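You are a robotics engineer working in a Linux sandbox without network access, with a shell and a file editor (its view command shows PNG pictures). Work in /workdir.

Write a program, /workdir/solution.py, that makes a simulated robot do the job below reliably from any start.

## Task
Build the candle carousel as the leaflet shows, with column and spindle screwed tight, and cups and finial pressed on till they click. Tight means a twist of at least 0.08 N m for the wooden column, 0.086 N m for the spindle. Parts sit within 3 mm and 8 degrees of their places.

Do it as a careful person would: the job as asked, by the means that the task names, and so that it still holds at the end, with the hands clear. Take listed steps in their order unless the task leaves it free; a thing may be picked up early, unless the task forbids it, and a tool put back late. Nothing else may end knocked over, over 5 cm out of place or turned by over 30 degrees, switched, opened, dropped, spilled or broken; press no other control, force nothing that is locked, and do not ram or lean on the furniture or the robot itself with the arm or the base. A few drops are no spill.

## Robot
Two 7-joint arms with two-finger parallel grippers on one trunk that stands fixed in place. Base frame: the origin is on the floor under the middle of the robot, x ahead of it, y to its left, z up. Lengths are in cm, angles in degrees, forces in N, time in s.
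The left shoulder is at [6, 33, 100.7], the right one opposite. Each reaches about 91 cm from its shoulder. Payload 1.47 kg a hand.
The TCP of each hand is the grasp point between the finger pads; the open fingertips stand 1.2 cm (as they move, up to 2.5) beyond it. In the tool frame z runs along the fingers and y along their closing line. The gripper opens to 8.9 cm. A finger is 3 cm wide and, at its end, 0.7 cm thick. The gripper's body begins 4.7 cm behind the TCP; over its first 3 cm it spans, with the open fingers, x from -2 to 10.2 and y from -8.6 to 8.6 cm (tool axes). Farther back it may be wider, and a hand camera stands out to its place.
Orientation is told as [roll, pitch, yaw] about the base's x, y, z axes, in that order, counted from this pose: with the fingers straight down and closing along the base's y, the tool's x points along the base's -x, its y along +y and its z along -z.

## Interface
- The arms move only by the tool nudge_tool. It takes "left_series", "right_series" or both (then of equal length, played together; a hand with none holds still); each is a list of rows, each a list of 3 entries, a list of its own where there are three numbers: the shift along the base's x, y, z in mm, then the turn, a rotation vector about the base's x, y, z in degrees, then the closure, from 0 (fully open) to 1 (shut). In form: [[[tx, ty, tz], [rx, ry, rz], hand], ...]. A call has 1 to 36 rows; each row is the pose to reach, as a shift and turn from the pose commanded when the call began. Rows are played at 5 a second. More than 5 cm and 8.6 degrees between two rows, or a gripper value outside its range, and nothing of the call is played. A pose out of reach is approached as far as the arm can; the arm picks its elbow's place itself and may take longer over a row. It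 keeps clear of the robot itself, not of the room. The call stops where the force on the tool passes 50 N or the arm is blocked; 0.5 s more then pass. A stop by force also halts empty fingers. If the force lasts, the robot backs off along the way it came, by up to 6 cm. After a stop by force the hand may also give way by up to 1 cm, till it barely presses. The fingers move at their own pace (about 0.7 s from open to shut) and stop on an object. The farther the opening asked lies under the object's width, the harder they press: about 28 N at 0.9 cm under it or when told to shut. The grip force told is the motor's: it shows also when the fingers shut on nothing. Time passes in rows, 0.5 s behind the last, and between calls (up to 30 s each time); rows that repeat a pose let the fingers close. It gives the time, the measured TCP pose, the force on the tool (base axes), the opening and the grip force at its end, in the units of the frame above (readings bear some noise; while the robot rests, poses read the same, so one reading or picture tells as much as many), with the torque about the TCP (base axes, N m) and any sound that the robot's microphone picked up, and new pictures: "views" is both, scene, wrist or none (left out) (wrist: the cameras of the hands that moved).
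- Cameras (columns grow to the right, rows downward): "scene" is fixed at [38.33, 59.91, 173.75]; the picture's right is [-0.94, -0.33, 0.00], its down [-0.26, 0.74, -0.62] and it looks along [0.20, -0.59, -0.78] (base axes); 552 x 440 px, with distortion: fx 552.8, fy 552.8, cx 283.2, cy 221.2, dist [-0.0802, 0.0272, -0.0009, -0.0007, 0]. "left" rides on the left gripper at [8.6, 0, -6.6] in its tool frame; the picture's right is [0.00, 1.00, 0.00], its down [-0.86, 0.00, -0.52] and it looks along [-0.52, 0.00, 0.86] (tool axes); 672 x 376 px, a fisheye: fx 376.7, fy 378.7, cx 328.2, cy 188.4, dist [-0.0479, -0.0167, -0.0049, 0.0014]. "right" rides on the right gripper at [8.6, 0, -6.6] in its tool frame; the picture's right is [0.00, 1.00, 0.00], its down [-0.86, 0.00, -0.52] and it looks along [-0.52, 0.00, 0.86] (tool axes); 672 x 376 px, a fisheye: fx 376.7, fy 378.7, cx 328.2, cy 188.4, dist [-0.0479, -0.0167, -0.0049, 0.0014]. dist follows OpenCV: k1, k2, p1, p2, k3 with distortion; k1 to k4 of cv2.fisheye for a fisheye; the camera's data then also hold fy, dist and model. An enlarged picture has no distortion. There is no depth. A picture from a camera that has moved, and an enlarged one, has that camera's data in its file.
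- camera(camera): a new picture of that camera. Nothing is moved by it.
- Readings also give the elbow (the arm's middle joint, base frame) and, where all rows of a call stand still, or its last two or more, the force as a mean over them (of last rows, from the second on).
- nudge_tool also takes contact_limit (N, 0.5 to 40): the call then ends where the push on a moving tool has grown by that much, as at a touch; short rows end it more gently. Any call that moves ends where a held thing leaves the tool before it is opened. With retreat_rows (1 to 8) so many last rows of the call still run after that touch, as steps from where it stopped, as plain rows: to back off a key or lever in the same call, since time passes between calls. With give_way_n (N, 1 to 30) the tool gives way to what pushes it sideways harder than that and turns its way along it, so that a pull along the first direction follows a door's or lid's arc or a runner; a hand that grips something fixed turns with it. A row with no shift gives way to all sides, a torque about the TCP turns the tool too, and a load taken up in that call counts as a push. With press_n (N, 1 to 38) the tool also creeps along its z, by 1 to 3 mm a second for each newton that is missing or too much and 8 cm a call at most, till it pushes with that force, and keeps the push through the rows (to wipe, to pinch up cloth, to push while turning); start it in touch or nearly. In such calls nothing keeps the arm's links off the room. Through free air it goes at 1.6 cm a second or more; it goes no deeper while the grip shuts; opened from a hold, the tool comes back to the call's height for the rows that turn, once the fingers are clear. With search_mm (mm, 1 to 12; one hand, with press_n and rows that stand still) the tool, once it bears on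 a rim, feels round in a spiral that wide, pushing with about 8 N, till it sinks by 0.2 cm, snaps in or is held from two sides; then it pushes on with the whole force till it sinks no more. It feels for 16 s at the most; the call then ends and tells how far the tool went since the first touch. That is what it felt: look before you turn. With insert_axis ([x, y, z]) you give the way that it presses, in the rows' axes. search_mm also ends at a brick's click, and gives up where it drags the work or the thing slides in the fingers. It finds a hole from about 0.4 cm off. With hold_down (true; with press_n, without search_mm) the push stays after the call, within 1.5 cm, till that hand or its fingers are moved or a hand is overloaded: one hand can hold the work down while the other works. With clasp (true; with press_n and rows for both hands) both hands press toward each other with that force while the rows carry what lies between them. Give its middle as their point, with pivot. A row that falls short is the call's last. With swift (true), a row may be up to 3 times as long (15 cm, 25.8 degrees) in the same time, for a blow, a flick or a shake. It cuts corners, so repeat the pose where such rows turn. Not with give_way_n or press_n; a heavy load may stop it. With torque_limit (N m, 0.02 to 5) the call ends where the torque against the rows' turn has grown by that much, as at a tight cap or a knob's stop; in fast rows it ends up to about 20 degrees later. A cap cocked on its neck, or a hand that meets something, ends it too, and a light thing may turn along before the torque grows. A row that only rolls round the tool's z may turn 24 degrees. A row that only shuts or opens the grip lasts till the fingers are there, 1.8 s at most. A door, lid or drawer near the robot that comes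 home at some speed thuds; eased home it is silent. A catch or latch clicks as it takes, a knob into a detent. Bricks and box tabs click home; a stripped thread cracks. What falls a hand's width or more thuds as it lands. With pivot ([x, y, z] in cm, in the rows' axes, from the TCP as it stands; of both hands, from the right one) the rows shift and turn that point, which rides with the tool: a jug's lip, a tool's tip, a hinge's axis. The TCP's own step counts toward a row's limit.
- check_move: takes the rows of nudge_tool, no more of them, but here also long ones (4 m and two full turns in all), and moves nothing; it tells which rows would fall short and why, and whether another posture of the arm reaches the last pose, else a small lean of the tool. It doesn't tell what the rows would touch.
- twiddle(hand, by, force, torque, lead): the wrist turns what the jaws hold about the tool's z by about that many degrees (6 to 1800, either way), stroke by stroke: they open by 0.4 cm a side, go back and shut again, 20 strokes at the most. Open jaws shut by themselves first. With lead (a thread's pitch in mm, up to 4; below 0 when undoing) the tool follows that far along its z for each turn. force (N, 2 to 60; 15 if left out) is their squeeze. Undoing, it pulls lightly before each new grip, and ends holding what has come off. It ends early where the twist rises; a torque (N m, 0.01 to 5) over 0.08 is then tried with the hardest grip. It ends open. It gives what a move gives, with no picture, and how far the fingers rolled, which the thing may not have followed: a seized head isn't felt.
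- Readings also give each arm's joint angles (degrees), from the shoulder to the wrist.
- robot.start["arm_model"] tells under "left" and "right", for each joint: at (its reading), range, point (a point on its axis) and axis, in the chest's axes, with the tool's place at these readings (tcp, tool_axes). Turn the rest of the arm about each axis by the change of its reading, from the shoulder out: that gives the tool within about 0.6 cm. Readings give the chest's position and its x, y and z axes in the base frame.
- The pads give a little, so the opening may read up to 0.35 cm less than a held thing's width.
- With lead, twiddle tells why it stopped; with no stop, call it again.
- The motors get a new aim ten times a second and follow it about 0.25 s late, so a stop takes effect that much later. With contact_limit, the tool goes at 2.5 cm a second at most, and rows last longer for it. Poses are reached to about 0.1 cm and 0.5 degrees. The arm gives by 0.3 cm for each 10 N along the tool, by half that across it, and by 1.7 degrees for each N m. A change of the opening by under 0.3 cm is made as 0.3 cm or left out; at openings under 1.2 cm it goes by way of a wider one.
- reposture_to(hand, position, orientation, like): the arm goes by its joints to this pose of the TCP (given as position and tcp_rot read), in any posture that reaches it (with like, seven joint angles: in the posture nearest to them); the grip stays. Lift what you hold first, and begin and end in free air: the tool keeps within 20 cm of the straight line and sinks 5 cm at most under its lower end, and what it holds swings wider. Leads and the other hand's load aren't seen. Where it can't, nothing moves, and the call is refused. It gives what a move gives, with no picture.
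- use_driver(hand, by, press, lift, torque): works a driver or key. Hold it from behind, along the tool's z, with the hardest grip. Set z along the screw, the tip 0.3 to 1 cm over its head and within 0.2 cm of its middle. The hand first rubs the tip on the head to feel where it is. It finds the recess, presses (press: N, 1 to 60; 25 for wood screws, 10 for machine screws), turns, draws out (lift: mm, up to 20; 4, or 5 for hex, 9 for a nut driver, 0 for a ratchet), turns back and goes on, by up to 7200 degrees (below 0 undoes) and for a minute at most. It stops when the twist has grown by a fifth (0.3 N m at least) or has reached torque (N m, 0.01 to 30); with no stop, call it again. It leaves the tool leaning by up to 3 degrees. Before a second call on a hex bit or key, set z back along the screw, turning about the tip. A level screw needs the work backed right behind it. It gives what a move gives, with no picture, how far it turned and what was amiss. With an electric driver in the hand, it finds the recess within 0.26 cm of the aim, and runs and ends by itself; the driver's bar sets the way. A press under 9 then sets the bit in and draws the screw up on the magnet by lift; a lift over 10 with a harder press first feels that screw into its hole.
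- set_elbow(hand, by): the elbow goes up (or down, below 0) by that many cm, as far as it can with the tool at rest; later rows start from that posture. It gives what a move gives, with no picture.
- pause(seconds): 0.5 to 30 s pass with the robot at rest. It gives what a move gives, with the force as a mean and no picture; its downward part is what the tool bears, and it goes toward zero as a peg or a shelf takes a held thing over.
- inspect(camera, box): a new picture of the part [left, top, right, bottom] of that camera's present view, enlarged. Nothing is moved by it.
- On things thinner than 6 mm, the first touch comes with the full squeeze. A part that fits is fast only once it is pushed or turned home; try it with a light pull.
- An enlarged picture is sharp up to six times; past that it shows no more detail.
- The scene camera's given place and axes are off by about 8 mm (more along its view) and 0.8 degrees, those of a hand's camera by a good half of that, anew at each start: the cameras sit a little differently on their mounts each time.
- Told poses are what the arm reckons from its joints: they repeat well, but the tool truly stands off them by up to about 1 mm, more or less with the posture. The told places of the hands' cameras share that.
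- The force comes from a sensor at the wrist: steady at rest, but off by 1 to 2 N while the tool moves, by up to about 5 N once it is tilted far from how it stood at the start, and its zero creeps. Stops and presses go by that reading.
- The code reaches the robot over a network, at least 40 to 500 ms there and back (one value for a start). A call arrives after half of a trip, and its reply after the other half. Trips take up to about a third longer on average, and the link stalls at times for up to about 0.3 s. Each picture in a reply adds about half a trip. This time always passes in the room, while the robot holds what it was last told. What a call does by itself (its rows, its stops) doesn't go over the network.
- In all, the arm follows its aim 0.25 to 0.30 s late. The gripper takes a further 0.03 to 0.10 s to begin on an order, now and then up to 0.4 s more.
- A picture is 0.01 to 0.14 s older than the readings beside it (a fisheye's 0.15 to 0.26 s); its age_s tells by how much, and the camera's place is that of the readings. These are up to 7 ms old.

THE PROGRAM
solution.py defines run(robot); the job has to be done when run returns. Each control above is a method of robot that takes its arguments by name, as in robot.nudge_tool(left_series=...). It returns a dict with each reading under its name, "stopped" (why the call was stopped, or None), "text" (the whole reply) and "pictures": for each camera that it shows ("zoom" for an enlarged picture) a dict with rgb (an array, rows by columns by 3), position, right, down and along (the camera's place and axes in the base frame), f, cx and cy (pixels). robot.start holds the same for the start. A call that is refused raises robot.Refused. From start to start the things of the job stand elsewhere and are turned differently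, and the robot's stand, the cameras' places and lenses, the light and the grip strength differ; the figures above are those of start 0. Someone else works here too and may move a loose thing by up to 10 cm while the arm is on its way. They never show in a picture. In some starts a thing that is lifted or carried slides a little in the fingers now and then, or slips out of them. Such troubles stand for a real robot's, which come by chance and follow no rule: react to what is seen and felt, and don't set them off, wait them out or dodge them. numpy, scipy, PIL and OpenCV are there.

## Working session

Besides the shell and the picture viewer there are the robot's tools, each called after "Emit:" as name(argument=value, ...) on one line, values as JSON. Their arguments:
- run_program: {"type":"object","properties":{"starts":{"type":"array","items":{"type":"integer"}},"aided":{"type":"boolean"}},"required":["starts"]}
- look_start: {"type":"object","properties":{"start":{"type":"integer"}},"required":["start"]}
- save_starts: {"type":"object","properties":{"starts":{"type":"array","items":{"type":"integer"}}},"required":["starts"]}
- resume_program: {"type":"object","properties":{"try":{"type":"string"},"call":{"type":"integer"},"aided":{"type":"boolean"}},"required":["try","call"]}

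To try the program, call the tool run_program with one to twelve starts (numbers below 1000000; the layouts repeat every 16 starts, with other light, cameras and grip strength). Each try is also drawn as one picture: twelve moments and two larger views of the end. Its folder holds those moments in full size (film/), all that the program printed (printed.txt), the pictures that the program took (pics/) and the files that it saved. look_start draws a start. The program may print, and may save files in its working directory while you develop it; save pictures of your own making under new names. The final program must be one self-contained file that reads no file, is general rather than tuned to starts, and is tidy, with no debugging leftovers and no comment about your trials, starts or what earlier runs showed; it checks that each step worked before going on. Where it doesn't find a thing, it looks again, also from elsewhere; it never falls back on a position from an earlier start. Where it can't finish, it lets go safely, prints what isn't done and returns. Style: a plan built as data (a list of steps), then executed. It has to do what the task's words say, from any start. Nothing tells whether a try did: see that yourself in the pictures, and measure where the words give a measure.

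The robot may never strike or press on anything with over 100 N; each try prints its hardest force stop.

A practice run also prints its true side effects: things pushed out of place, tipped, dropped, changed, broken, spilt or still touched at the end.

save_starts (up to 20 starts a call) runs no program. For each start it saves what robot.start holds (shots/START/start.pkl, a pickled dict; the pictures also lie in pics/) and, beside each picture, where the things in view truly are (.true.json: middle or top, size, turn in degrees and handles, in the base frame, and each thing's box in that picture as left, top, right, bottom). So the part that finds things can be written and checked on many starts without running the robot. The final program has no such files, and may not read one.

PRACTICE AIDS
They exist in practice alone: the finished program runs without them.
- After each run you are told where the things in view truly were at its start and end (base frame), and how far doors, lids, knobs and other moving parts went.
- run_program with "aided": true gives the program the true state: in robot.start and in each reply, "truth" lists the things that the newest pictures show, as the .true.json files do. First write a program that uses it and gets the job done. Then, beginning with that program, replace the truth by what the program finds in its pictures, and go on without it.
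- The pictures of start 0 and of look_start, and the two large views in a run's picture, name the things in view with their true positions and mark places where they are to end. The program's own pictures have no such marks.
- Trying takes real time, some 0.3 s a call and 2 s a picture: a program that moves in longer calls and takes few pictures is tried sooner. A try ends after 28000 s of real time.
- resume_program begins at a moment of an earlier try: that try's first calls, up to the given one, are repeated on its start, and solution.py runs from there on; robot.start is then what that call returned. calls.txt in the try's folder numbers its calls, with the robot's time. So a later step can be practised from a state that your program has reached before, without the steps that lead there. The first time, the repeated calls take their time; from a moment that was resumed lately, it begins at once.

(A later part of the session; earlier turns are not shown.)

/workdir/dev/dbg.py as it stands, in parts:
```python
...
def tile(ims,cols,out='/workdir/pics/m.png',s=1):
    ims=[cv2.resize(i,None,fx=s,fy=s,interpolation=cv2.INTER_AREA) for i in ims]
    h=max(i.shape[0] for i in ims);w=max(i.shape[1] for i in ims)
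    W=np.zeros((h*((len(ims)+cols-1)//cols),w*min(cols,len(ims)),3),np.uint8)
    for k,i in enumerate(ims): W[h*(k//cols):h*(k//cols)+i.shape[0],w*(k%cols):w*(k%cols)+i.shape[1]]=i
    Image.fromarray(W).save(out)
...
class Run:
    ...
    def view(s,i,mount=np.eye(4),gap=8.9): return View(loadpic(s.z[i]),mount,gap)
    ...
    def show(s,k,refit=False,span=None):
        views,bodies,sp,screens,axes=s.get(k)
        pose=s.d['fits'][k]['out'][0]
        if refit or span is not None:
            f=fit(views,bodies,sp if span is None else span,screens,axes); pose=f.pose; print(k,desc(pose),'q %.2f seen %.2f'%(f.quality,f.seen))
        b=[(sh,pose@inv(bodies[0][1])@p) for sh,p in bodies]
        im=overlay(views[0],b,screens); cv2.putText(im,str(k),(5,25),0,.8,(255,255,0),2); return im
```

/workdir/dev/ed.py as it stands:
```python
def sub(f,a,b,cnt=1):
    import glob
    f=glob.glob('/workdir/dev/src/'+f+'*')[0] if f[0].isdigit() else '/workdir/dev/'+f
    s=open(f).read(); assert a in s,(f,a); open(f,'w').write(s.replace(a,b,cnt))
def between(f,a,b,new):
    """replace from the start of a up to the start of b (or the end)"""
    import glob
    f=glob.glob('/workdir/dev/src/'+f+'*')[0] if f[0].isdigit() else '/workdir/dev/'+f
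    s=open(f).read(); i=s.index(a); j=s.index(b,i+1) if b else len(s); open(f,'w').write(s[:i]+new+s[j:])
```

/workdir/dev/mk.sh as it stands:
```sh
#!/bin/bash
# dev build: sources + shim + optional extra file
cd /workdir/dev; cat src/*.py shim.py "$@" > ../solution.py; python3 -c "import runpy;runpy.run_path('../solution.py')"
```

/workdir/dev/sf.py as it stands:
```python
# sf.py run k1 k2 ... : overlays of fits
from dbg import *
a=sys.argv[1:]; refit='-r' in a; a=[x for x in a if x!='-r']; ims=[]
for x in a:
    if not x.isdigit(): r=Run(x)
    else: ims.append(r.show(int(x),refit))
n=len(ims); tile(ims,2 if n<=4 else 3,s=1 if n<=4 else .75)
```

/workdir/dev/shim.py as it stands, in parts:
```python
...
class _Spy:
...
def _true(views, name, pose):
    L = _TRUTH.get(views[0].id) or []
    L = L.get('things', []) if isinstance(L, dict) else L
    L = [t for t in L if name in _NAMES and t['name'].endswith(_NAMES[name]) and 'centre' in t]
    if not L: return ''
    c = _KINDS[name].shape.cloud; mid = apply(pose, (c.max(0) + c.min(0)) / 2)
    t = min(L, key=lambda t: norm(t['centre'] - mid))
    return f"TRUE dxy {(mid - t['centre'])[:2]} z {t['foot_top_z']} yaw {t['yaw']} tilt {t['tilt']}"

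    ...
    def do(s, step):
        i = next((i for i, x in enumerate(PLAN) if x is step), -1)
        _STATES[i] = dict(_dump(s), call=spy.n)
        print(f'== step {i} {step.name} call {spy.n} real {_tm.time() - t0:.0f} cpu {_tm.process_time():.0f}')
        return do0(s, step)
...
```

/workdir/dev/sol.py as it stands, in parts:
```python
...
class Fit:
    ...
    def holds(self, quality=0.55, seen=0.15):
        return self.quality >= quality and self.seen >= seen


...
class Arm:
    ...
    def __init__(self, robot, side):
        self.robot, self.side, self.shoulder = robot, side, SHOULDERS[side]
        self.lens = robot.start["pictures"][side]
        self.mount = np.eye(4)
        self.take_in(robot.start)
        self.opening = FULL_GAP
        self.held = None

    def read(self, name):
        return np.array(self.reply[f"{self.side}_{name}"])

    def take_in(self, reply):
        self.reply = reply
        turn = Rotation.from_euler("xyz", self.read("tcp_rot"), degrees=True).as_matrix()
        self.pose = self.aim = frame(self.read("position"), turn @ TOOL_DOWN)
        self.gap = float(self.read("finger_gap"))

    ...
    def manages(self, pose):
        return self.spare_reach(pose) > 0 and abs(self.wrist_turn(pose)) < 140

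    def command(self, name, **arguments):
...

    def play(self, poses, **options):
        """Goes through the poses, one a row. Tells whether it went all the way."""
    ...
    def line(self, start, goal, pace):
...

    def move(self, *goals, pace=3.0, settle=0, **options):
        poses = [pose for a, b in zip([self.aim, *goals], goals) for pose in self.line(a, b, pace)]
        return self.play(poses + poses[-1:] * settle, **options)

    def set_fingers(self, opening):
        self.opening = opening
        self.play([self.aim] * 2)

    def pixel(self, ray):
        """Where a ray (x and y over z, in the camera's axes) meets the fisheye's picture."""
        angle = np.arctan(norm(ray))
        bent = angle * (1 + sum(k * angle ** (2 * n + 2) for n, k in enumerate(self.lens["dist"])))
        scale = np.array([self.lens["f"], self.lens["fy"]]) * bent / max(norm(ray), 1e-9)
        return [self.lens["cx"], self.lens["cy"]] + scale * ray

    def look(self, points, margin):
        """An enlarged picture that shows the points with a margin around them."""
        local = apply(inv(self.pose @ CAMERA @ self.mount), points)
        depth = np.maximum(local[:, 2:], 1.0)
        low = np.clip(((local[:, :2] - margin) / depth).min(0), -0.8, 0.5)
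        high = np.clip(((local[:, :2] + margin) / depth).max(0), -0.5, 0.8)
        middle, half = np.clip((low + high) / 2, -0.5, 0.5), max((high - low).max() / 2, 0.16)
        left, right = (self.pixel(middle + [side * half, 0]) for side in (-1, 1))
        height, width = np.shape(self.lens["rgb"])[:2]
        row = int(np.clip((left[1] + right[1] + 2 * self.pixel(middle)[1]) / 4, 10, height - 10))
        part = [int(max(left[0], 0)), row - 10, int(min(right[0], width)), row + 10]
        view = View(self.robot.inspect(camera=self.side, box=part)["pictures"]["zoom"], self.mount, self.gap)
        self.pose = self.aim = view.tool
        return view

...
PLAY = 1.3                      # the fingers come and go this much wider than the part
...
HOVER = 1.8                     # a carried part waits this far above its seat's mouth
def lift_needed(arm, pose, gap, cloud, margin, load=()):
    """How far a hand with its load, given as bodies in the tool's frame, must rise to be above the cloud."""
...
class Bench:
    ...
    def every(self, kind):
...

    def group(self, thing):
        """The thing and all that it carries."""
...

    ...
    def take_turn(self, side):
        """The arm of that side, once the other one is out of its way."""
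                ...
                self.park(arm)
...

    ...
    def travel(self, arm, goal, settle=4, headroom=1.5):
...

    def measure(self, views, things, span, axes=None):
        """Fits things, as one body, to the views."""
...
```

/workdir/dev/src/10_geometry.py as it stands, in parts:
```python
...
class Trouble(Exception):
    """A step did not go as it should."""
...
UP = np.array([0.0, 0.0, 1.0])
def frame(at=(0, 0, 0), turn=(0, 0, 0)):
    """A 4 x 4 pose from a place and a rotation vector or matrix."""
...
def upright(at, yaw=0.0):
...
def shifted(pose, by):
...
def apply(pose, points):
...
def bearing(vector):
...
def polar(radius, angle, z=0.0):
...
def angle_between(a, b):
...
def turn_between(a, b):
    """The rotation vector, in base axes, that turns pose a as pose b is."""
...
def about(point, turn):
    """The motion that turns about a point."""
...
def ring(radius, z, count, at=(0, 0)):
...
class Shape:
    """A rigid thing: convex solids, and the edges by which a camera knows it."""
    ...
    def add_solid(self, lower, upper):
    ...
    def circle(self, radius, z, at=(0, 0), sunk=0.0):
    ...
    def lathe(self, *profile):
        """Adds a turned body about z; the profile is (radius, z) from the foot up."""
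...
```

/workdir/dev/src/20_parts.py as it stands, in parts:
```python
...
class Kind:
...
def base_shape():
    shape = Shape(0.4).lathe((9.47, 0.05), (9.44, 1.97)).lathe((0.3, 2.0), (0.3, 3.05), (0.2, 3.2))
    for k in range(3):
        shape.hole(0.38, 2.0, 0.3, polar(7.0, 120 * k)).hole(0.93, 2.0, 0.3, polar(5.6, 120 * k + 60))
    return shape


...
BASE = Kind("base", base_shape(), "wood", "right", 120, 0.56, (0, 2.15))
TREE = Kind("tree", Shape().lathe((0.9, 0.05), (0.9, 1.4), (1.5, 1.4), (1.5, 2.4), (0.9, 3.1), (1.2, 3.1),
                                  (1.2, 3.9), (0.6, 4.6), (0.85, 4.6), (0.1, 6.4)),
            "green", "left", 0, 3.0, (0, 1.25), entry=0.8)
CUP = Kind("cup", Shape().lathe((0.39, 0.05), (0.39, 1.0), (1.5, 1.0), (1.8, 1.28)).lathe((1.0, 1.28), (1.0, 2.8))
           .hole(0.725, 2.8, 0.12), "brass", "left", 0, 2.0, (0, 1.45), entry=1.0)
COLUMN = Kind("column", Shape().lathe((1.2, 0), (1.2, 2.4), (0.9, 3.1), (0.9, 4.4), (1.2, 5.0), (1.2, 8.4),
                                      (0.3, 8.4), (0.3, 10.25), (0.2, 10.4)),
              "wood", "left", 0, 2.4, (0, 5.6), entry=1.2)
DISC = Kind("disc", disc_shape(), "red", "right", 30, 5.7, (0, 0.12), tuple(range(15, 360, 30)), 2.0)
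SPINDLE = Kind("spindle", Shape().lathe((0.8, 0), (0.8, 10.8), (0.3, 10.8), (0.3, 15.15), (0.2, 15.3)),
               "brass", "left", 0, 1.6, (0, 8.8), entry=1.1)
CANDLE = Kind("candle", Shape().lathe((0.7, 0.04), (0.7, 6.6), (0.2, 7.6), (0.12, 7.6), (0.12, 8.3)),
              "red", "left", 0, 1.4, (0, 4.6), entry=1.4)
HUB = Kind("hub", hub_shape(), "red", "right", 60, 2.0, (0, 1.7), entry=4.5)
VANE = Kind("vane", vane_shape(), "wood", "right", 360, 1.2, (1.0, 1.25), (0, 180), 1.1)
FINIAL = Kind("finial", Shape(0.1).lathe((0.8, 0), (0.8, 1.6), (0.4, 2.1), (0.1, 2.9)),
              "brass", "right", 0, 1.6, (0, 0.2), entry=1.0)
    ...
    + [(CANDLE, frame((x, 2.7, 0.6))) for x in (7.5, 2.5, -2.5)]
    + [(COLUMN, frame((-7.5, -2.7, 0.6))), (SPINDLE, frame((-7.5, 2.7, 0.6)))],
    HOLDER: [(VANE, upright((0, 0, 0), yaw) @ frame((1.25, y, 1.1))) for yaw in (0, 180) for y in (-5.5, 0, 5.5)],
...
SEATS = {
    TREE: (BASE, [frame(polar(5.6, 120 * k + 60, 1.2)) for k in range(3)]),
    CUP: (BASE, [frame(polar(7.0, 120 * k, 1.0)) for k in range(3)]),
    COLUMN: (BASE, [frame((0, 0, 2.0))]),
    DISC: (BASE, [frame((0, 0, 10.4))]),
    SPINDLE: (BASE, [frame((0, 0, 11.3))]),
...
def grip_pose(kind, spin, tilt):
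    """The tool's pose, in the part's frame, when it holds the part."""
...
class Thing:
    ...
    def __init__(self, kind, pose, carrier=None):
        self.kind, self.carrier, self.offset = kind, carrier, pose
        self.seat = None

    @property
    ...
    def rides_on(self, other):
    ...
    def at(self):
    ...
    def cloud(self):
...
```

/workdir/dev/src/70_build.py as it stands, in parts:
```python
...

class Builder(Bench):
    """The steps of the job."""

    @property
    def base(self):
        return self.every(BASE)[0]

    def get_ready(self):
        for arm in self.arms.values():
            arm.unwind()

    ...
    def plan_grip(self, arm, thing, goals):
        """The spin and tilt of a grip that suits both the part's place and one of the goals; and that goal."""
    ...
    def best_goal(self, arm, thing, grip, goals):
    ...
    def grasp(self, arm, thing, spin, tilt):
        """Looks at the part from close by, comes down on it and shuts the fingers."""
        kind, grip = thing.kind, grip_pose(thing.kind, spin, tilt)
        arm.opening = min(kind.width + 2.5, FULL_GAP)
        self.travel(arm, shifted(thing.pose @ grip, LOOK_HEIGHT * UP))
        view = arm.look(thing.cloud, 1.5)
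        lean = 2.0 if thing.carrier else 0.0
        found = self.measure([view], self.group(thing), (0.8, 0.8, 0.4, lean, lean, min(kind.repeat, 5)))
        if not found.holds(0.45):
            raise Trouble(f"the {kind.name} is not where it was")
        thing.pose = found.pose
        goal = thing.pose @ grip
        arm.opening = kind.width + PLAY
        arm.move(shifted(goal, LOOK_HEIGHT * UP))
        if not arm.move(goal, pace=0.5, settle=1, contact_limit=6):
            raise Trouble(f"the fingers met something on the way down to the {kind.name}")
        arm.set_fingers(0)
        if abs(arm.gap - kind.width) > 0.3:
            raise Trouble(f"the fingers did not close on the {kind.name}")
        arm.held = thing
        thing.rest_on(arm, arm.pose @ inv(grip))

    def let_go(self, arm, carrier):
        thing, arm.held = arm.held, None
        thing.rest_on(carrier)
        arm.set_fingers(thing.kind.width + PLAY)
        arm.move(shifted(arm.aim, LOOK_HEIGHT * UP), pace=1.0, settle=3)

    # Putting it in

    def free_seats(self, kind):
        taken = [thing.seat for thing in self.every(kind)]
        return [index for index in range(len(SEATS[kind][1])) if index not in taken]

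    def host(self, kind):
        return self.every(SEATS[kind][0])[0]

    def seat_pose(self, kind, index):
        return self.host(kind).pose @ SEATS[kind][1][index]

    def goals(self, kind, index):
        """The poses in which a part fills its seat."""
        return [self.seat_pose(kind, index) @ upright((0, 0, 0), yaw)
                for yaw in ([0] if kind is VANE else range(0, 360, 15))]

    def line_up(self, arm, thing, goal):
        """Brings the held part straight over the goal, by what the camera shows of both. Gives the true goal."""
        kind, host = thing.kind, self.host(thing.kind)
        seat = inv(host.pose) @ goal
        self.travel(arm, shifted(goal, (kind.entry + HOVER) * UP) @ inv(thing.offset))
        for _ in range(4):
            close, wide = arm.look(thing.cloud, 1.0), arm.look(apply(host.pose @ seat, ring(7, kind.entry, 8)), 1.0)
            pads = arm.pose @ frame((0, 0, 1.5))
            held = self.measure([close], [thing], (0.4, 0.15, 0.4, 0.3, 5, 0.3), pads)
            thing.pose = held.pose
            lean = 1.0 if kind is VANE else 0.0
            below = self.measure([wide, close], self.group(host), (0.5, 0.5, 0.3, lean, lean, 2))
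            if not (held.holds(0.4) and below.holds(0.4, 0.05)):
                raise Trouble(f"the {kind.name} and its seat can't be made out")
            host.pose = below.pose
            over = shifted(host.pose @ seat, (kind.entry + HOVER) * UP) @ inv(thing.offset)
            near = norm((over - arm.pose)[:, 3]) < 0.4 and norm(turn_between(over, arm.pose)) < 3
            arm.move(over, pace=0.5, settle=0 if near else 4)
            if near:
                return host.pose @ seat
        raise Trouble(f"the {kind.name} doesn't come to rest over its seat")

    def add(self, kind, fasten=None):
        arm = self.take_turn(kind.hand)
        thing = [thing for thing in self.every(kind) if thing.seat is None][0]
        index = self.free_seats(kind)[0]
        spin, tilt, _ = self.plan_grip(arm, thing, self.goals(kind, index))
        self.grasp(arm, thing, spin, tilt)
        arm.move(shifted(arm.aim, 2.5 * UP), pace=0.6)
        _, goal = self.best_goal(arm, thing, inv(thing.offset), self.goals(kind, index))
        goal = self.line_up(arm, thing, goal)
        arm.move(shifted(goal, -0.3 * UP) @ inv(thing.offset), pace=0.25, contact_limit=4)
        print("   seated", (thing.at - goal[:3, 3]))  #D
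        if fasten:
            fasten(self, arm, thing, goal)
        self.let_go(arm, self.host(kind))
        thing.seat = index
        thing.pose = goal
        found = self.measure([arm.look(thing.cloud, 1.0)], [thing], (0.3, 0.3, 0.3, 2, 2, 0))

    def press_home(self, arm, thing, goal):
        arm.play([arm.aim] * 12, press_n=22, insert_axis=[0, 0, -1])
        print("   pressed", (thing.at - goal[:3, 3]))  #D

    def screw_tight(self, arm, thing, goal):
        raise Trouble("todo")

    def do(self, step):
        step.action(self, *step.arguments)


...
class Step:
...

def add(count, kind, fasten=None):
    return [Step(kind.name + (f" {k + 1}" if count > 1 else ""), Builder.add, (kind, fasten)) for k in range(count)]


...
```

```bash
cd /workdir; ./lg 012_start0 . 480 | grep -E "press|contact_?=[34]|seated|fit|twidd|look|Stopp|==" | sed 's/ q \[[^]]*\]//'
```

```text
 fit0 v[0] cup [69.45 13.05 75.45] d [-0. 0.08 0.25] [-0.1 -0.1 0.] q 0.96 seen 1.00 TRUE dxy [-0.06 0.05] z [75.2,78.0] yaw -93.0 tilt 0
 fit1 v[1] cup [67.14 -2.63 77.84] d [-0.08 -0.06 0.06] [-0. -0.5 0.] q 0.98 seen 0.60 TRUE dxy [0.06 0.07] z [77.7,80.5] yaw -178.0 tilt 0
 fit2 v[2,1] base [60.18 -2.91 74.17] d [-0.02 0.04 0.03] [0. 0. -0.2] q 0.82 seen 0.21 TRUE dxy [0.08 0.1] z [74.0,77.2] yaw -88.0 tilt 0
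 #104 nudge left_se=13 contact=4 t 250.5 [67.15,-2.72,80.27] [0.0,10.4,151.8] F [-0.1,0.0,0.4] T [0.06,0.04,0.02] g 1.97 stopped in row 11 (left touch
 seated [0.01 0.05 0.86]
 #105 nudge left_se=15 press_n=30 give_wa=2 insert_=[0,0,-1] t 254.2 [67.46,-2.86,79.76] [0.6,11.7,151.8] F [-0.4,0.8,29.2] T [0.01,0.2,0.01] g 1.97
 pressed [0.38 -0.18 0.35]
 #106 nudge left_se=6 press_n=2 give_wa=1 insert_=[0,0,-1] t 256.0 [67.2,-2.7,79.7] [0.4,11.3,151.7] F [2.2,-1.5,3.7] T [-0.02,0.04,0.01] g 1.97
 look v3 cam-aim [-0.13 0.02 -0.36] [0.31 0.73 -0.04]
 fit3 v[3] cup [67.24 -2.71 75.54] d [0.07 -0. 0.37] [-0.2 -0.3 0.] q 0.64 seen 1.00 TRUE dxy [0.03 -0.] z [75.4,78.5] yaw -178.0 tilt 4
 fit4 v[4] cup [69.78 18.05 75.37] d [0.01 0.1 0.17] [-0.2 0.3 0.] q 0.97 seen 1.00 TRUE dxy [2.58 20.76] z [75.4,78.5] yaw -178.0 tilt 4
 fit5 v[5] cup [56.64 3.03 78.07] d [0.11 -0.06 -0.13] [0. 0.7 -0.] q 0.92 seen 0.62 TRUE dxy [-10.58 5.75] z [75.4,78.5] yaw -178.0 tilt 4
 fit6 v[6,5] base [60.16 -3.04 74.26] d [-0.02 -0.13 0.09] [-0. 0. -0.] q 0.74 seen 0.31 TRUE dxy [0.06 -0.03] z [74.0,77.2] yaw -88.0 tilt 0
 #120 nudge left_se=13 contact=4 t 281.4 [56.39,2.88,79.92] [0.3,-0.5,151.5] F [0.2,0.0,1.3] T [0.04,0.03,0.01] g 2.04 stopped in row 11 (left touch
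 seated [-0.02 -0.05 0.81]
 #121 nudge left_se=27 contact=32 t 285.7 [56.6,2.8,79.36] [0.2,-0.1,151.5] F [-1.1,0.4,1.8] T [0.04,0.01,0.0] g 2.04 stopped in row 18 (left touch
 pressed [0.22 -0.14 0.25]
 fit7 v[7] cup [56.5 2.89 75.57] d [0. -0.04 0.33] [0.2 0.4 -0.] q 0.70 seen 1.00 TRUE dxy [-10.7 5.59] z [75.4,78.5] yaw -178.0 tilt 4
 fit8 v[8] cup [70.03 23.04 75.39] d [-0.05 0.09 0.19] [-0.2 -0.2 -0.] q 0.96 seen 1.00 TRUE dxy [2.82 25.74] z [75.4,78.5] yaw -178.0 tilt 4
 fit9 v[9] cup [56.77 -9.06 78.11] d [-0.1 -0.06 -0.01] [-0. -0.2 -0.] q 0.95 seen 0.62 TRUE dxy [-10.43 -6.36] z [75.4,78.5] yaw -178.0 tilt 4
 fit10 v[10,9] base [60.3 -3.07 74.19] d [0.14 -0.03 -0.07] [-0. -0. -0.2] q 0.63 seen 0.24 TRUE dxy [0.2 -0.06] z [74.0,77.2] yaw -88.0 tilt 0
 #135 nudge left_se=13 contact=4 t 313.4 [56.97,-9.3,80.01] [-0.1,0.2,136.2] F [0.5,-0.1,0.1] T [0.01,0.05,0.01] g 1.97 stopped in row 11 (left touch
 seated [0.01 0.02 0.81]
 #136 nudge left_se=10 press_n=30 search_=2 insert_=[0,0,-1] t 317.7 [56.95,-9.3,78.79] [-0.1,0.0,136.4] F [0.3,0.7,1.5] T [-0.05,0.09,-0.01] g 1.97 the left tool went since the first touch: [-0.02,0.03,-1.0] heard: snap stopped in row 10 (left hand): it sank and bears again,or is held from two sides; the commanded pose is now the measured one
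 pressed [-0.02 0.03 -0.41]
 fit11 v[11] cup [56.94 -9.19 75.22] d [-0.01 0.02 -0.] [0.2 0.3 -0.] q 0.96 seen 1.00 TRUE dxy [-10.25 -6.49] z [75.4,78.5] yaw -178.0 tilt 4
 fit12 v[12] column [70.35 27.98 74.78] d [-0.04 0.05 0.18] [-0.4 -0.2 -0.] q 0.91 seen 0.81 
 fit13 v[13] column [60.26 -2.99 79.2] d [-0.01 -0.05 -0.01] [-0.1 0. 0.] q 0.76 seen 0.86 
 fit14 v[14,13] base [60.2 -3.05 74.19] d [-0.1 0.01 -0.01] [-0. -0. 0.2] q 0.75 seen 0.56 TRUE dxy [0.1 -0.05] z [74.0,77.2] yaw -88.0 tilt 0
 #150 nudge left_se=14 contact=4 t 347.3 [60.24,-3.01,84.87] [0.3,0.2,151.8] F [0.4,0.3,0.0] T [-0.04,0.06,0.0] g 2.35 stopped in row 13 (left touch
 seated [0.06 0.03 0.55]
 #151 nudge left_se=8 press_n=4 give_wa=1 t 349.6 [60.12,-3.04,84.2] [0.1,0.0,151.7] F [0.1,-0.6,3.3] T [-0.06,0.05,0.02] g 2.35
 pressed [-0.07 0.04 -0.12]
 #152 twidd by=720 lead=1.0 torque=0.11 force=15 t 389.1 [60.18,-3.05,84.01] [0.3,-0.5,-28.4] F [0.7,0.1,0.5] T [-0.02,0.11,0.01] g 3.57 fingers rolled: 720.0 strokes: 5
 fit15 v[15] base [60.12 -3.03 74.14] d [-0.08 0.02 -0.04] [0. -0. 2.5] q 0.87 seen 0.43 TRUE dxy [0.02 -0.03] z [74.0,77.2] yaw -87.0 tilt 0
 fit16 v[15] column [60.14 -3.08 75.91] d [-0.11 0.04 -0.01] [0.1 0.4 0.] q 0.85 seen 0.73 
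 #154 twidd by=1800 lead=1.0 torque=0.11 force=15 t 424.0 [60.2,-2.95,83.93] [-0.4,-0.2,37.6] F [0.4,0.1,0.3] T [0.0,0.06,0.0] g 3.57 fingers rolled: 309.0 strokes: 4 stopped: the twist at the wrist rose to the torque asked for
 fit17 v[16] base [60.18 -3.05 74.12] d [-0.02 0.01 -0.07] [0. 0. 3.4] q 0.92 seen 0.41 TRUE dxy [-0.02 -0.04] z [74.0,77.2] yaw -88.0 tilt 0
 fit18 v[16] column [60.23 -3.06 75.8] d [-0.11 0.01 -0.01] [0.4 0.5 0.] q 0.85 seen 0.73 
 #156 twidd by=1800 lead=1.0 torque=0.11 force=15 t 435.9 [60.15,-2.99,83.96] [-0.3,-0.3,34.8] F [0.3,0.5,0.6] T [-0.06,0.04,0.01] g 3.57 fingers rolled: 1.0 strokes: 2 stopped: the twist at the wrist rose to the torque asked for
 fit19 v[17] base [60.17 -3.05 74.14] d [-0.03 0.01 -0.04] [0. 0. 3.7] q 0.96 seen 0.40 TRUE dxy [-0.03 -0.04] z [74.0,77.2] yaw -88.0 tilt 0
 fit20 v[17] column [60.21 -3.06 75.83] d [-0.06 0.03 -0.04] [0.3 0.5 0.] q 0.84 seen 0.73 
 #158 twidd by=1800 lead=1.0 torque=0.11 force=15 t 447.8 [60.13,-2.99,83.95] [-0.2,-0.3,32.5] F [0.3,0.2,0.4] T [-0.02,0.05,0.01] g 3.57 fingers rolled: 1.0 strokes: 2 stopped: the twist at the wrist rose to the torque asked for
 fit21 v[18] base [60.18 -3.03 74.15] d [-0.02 0.02 -0.03] [0. 0. 0.6] q 0.91 seen 0.41 TRUE dxy [-0.02 -0.02] z [74.0,77.2] yaw -88.0 tilt 0
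 fit22 v[18] column [60.22 -3.05 75.84] d [-0.05 -0. -0.04] [0.2 0.4 0.] q 0.86 seen 0.73 
 fit23 v[19] column [60.15 -3.07 75.85] d [-0.04 -0.02 -0.34] [0.5 0.2 -0.] q 0.90 seen 0.88 
== end real 328 cpu 6 pics 20 
```

```bash
cd /workdir; ./lg 012_start0 "#151" 480 | grep "#" | sed 's/ F .* q / q /'; python3 -c "
import pickle;st=pickle.load(open('shots/0/start.pkl','rb'));m=st['arm_model']['left'];print([j['range'] for j in m['joints']] if 'joints' in m else m.keys())"; cd dev; python3 sf.py 012_start0 13 23 3 10
```

```text
 #151 nudge left_se=8 press_n=4 give_wa=1 t 349.6 [60.12,-3.04,84.2] [0.1,0.0,151.7] q [20,44,20,76,-16,62,14]
 #152 twidd by=720 lead=1.0 torque=0.11 force=15 t 389.1 [60.18,-3.05,84.01] [0.3,-0.5,-28.4] q [7,50,42,76,-34,66,-157]
 #154 twidd by=1800 lead=1.0 torque=0.11 force=15 t 424.0 [60.2,-2.95,83.93] [-0.4,-0.2,37.6] q [14,46,28,76,-23,63,-97]
 #156 twidd by=1800 lead=1.0 torque=0.11 force=15 t 435.9 [60.15,-2.99,83.96] [-0.3,-0.3,34.8] q [14,46,29,76,-23,63,-99]
 #158 twidd by=1800 lead=1.0 torque=0.11 force=15 t 447.8 [60.13,-2.99,83.95] [-0.2,-0.3,32.5] q [14,46,29,76,-24,63,-101]
 #160 nudge left_se=2 t 449.3 [60.13,-2.99,83.95] [-0.2,-0.3,32.5] q [14,46,29,76,-24,63,-101]
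 #161 nudge left_se=7 t 451.3 [60.17,-3.01,87.97] [-0.2,-0.3,32.5] q [14,44,30,74,-22,68,-102]
dict_keys(['at', 'range', 'point', 'axis', 'slides', 'tcp', 'tool_axes'])
```

View /workdir/pics/m.png

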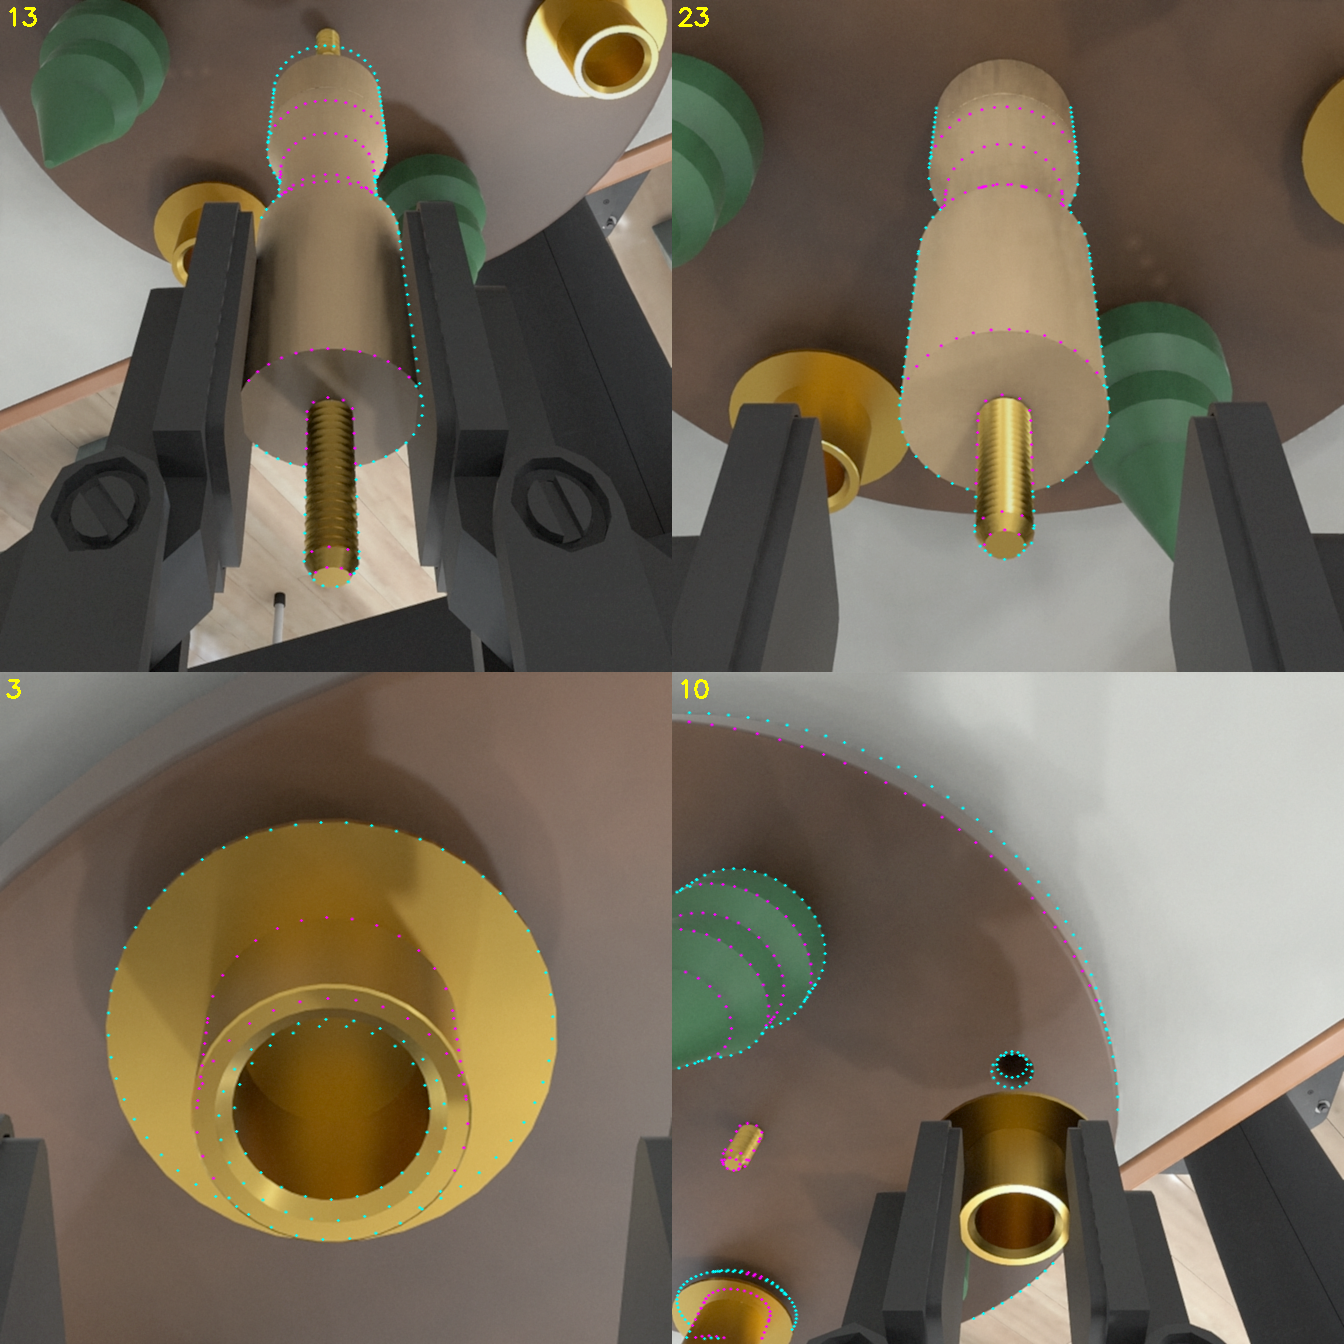

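```bash
cd /workdir/dev; python3 - <<'EOF'
from dbg import *
r=Run('012_start0'); g=lambda v:(255*(v.rgb/255.)**.7).astype(np.uint8)
r2=Run('010_start13')
a=r.show(2); b=r.show(6)
im=np.array(Image.open('/workdir/runs/012_start0/film.png').convert('RGB')); print(im.shape)
tile([a[:400],b[:400],g(r.view(10))[:400],g(r2.view(17))[:400]],2)
st=pickle.load(open('../shots/0/start.pkl','rb'));print(st['arm_model']['left']['range'])
EOF
```

```text
(1000, 1280, 3)
[[-175.0, 175.0], [-116.0, 118.0], [-175.0, 175.0], [-3.0, 181.0], [-175.0, 175.0], [-95.0, 178.0], [-175.0, 175.0]]
```

View /workdir/pics/m.png

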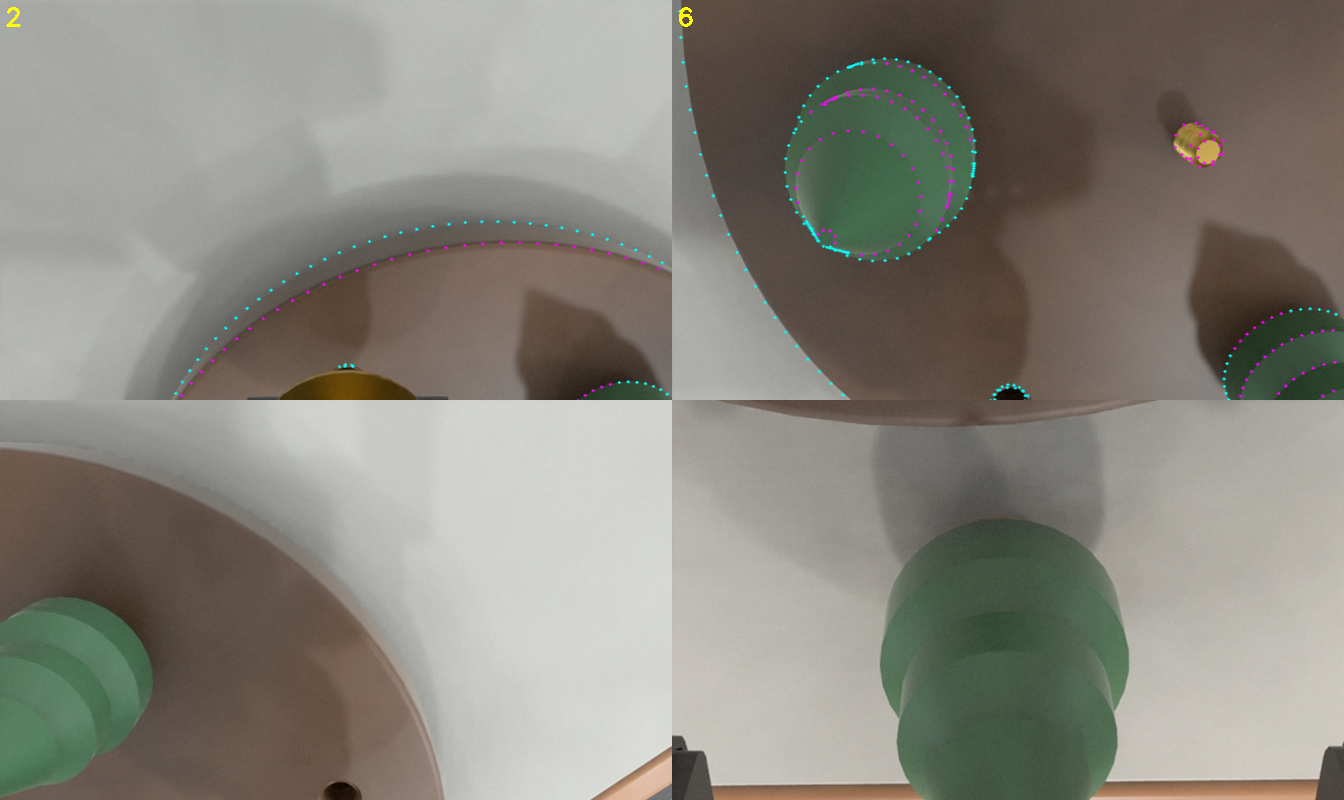

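```bash
cd /workdir/dev; python3 - <<'EOF'
from ed import *
sub('20',"    shape = Shape(0.4).lathe((9.47, 0.05), (9.44, 1.97)).lathe((0.3, 2.0), (0.3, 3.05), (0.2, 3.2))\n",
"    shape = Shape(0.3).circle(9.44, 1.97, sunk=0.1).lathe((0.3, 2.0), (0.3, 3.05), (0.2, 3.2))\n    shape.add_solid(ring(9.44, 0, 64), ring(9.44, 1.97, 64))\n")
between('20',"COLUMN = Kind","DISC = Kind",'''COLUMN = Kind("column", Shape().lathe((1.2, 0), (1.2, 2.0), (0.9, 2.7), (0.9, 4.0), (1.2, 4.6), (1.2, 8.0),
                                      (0.3, 8.0), (0.3, 9.85), (0.2, 10.0)),
              "wood", "left", 0, 2.4, (0, 5.2), entry=1.2)
''')
sub('20',"(COLUMN, frame((-7.5, -2.7, 0.6)))","(COLUMN, frame((-7.5, -2.7, 1.0)))")
between('20',"    DISC: (BASE","}",'''    DISC: (COLUMN, [frame((0, 0, 8.0))]),
    SPINDLE: (COLUMN, [frame((0, 0, 8.9))]),
    CANDLE: (CUP, [frame((0, 0, 1.4))]),
    HUB: (SPINDLE, [frame((0, 0, 10.8))]),
    VANE: (HUB, [upright(polar(2.8, 60 * k, 0.3), 60 * k) for k in range(6)]),
    FINIAL: (SPINDLE, [frame((0, 0, 14.3))]),
''')
sub('20',"        self.seat = None\n","")
sub('40',"        self.mount = np.eye(4)\n","        self.mount = np.eye(4)\n        self.bias = np.zeros(3)         # of the told TCP against the camera's told place\n")
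sub('40','frame(self.read("position"), turn','frame(self.read("position") + self.bias, turn')
sub('40',"        self.pose = self.aim = view.tool\n","        self.bias += 0.3 * np.clip((view.tool - self.pose)[:3, 3], -0.1, 0.1)\n        self.pose = self.aim = view.tool\n")
between('40',"    def move(self","    def set_fingers",'''    def move(self, *goals, pace=3.0, settle=0, **options):
        """Goes in straight lines, so many cm a row. Once settled, later moves count from where it truly is."""
        poses = [pose for a, b in zip([self.aim, *goals], goals) for pose in self.line(a, b, pace)]
        arrived = self.play(poses + poses[-1:] * settle, **options)
        if settle:
            self.aim = self.pose
        return arrived

    def feel_in(self, force, width):
        """Pushes straight down, feeling round for the way in. Tells whether a click was heard."""
        self.play([self.aim] * 10, press_n=force, search_mm=width, insert_axis=[0, 0, -1])
        return self.heard("snap") or self.heard("click")

    def heard(self, sound):
        return any(line.startswith("heard") and sound in line for line in self.reply["text"].splitlines())

    def roll_back(self):
        """Turns the wrist away from its stop."""
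        turn = -self.read("joint angles")[6] / 2
        self.play([about(self.aim[:3, 3], share * turn * UP) @ self.aim for share in np.linspace(0.1, 1, 12)])

''')
between('70',"TILTS =","\n\nclass Builder",'''TILTS = (0, 5, -5, 10, -10, 15, -15, 20, -20, 25, 30, 35, 40, 45, 50)
TWIST = 0.14                    # N m, well over what counts as tight
PRESS = 30
''')
between('70',"    # Putting it in","    def do(self",'''    # Putting it in

    def free_seats(self, kind):
        """The seats for that kind that are still empty, each as (host, pose on the host)."""
        host_kind, offsets = SEATS[kind]
        taken = [thing.at for thing in self.every(kind) if thing.rides_on(self.base)]
        return [(host, offset) for host in self.every(host_kind) for offset in offsets
                if all(norm((host.pose @ offset)[:3, 3] - at) > 1.5 for at in taken)]

    def goals(self, kind, host, offset):
        """The poses in which a part fills its seat."""
        return [host.pose @ offset @ upright((0, 0, 0), yaw) for yaw in ([0] if kind is VANE else range(0, 360, 15))]

    def update_host(self, views, host, mouth, without):
        """Corrects the carousel's place by where the views show the host; mouth is the point that matters."""
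        things = [thing for thing in self.group(host) if thing.kind is not TREE and thing is not without]
        span = (0.6, 0.6, 0.3, 1.5, 1.5, 25) if host.kind is HUB else (0.6, 0.6, 0.3, 0, 0, min(host.kind.repeat, 2))
        found = self.measure(views, things, span, frame(host.at if host.kind is HUB else mouth))
        if not found.holds(0.45, 0.05):
            raise Trouble(f"the {host.kind.name} can't be made out")
        self.base.pose = shifted(self.base.pose, found.pose[:3, 3] - host.at)
        host.pose = found.pose

    def update_held(self, arm):
        """Corrects how the held part sits in the fingers. Gives the view."""
        thing = arm.held
        view = arm.look(thing.cloud, 1.2)
        pads = arm.pose @ frame((0, 0, 1.5))
        for span in ((0.4, 0.15, 0.4, 0.3, 5, 0.3), (1.0, 0.15, 1.2, 0.5, 14, 0.5)):
            found = self.measure([view], [thing], span, pads)
            if found.holds(0.65):
                break
        if not found.holds(0.45):
            raise Trouble(f"the {thing.kind.name} can't be made out in the fingers")
        thing.pose = found.pose
        return view

    def line_up(self, arm, host, seat):
        """Brings the held part straight over its seat, by what the camera shows of both."""
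        thing, kind = arm.held, arm.held.kind

        def hover():
            return shifted(host.pose @ seat, (kind.entry + HOVER) * UP) @ inv(thing.offset)

        back = 0 if kind is VANE else kind.shape.cloud[:, 0].max() + 0.3
        stand = shifted(hover(), polar(-back, bearing(hover()[:3, 0])))
        lift = lift_needed(arm, stand, kind.width, self.cloud([thing]), 0.5, [(kind.shape, thing.offset)])
        self.travel(arm, stand if lift <= 0 and arm.manages(stand) else hover())
        mouth = apply(host.pose @ seat, (0, 0, kind.entry))
        close = self.update_held(arm)
        wide = arm.look([mouth], 8 if host.kind is BASE else 4)
        self.update_host([wide, close], host, mouth, thing)
        arm.move(hover(), pace=1.0, settle=4)
        arm.move(hover())

    def lower(self, arm, goal):
        """Lowers the held part till it bears. Gives how far it stands above the goal."""
        arm.move(shifted(goal, -0.4 * UP) @ inv(arm.held.offset), pace=0.2, contact_limit=3)
        print("   lowered", (arm.held.at - goal[:3, 3]))  #D
        return arm.held.at[2] - goal[2, 3]

    def set_in(self, arm, goal):
        if self.lower(arm, goal) > 0.2:
            arm.feel_in(6, 3)
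            print("   felt", (arm.held.at - goal[:3, 3]))  #D

    def press_home(self, arm, goal):
        self.lower(arm, goal)
        clicked = arm.feel_in(PRESS, 2)
        print("   pressed", clicked, (arm.held.at - goal[:3, 3]))  #D

    def screw_tight(self, arm, goal):
        thing = arm.held
        self.lower(arm, goal)
        arm.feel_in(6, 3)
        print("   felt", (arm.held.at - goal[:3, 3]))  #D
        pose = thing.pose
        straight = upright(thing.at) @ grip_pose(thing.kind, bearing(arm.pose[:3, 0]), 0)
        if norm(turn_between(arm.pose, straight)) > 1.5 or norm((straight - arm.pose)[:2, 3]) > 0.12:
            arm.set_fingers(thing.kind.width + PLAY)
            arm.move(straight, pace=0.5, settle=4)
            arm.move(straight)
            arm.set_fingers(0)
            thing.pose = pose
        arm.opening = thing.kind.width + PLAY
        for _ in range(3):
            arm.command("twiddle", hand=arm.side, by=1800, lead=1.0, torque=TWIST)
            if "rose to the torque" in arm.reply["text"]:
                arm.roll_back()
                return
        raise Trouble(f"the {thing.kind.name} doesn't come tight")

    def check(self, arm, thing, seat):
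        """How far the part, let go, stands from its seat by a new picture, in cm and degrees."""
        host = thing.carrier
        view = arm.look(thing.cloud, 5 if host.kind is BASE else 3)
        found = self.measure([view], [thing], (0.4, 0.4, 0.7, 5, 5, min(thing.kind.repeat, 15)))
        thing.pose = found.pose
        self.update_host([view], host, thing.at, thing)
        thing.pose = found.pose
        print("   check", thing.kind.name, (thing.offset - seat)[:3, 3], round(angle_between(thing.offset[:3, 2], UP), 1), round(found.quality, 2))  #D
        thing.offset = upright(seat[:3, 3], bearing(thing.offset[:3, 0]))

    def add(self, kind, fit_in):
        arm = self.take_turn(kind.hand)
        thing = [thing for thing in self.every(kind) if not thing.rides_on(self.base)][0]
        host, offset = self.free_seats(kind)[0]
        spin, tilt, _ = self.plan_grip(arm, thing, self.goals(kind, host, offset))
        self.grasp(arm, thing, spin, tilt)
        arm.move(shifted(arm.aim, 2.5 * UP), pace=0.6)
        _, goal = self.best_goal(arm, thing, inv(thing.offset), self.goals(kind, host, offset))
        seat = inv(host.pose) @ goal
        self.line_up(arm, host, seat)
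        fit_in(self, arm, host.pose @ seat)
        self.let_go(arm, host)
        self.check(arm, thing, seat)

''')
sub('70','''def add(count, kind, fasten=None):
    return [Step(kind.name + (f" {k + 1}" if count > 1 else ""), Builder.add, (kind, fasten))''','''def add(count, kind, fit_in=Builder.set_in):
    return [Step(kind.name + (f" {k + 1}" if count > 1 else ""), Builder.add, (kind, fit_in))''')
sub('70',"if not arm.move(goal, pace=0.5, settle=1, contact_limit=6):","if not arm.move(goal, pace=0.5, contact_limit=6) and arm.pose[2, 3] > goal[2, 3] + 0.3:")
sub('70',"pace=1.0, settle=3)","pace=1.0, settle=4)")
sub('shim.py',"    return f\"TRUE","    return '' if norm(t['centre'] - mid) > 3 else f\"TRUE")
EOF
./mk.sh
```

```text
(no output)
```

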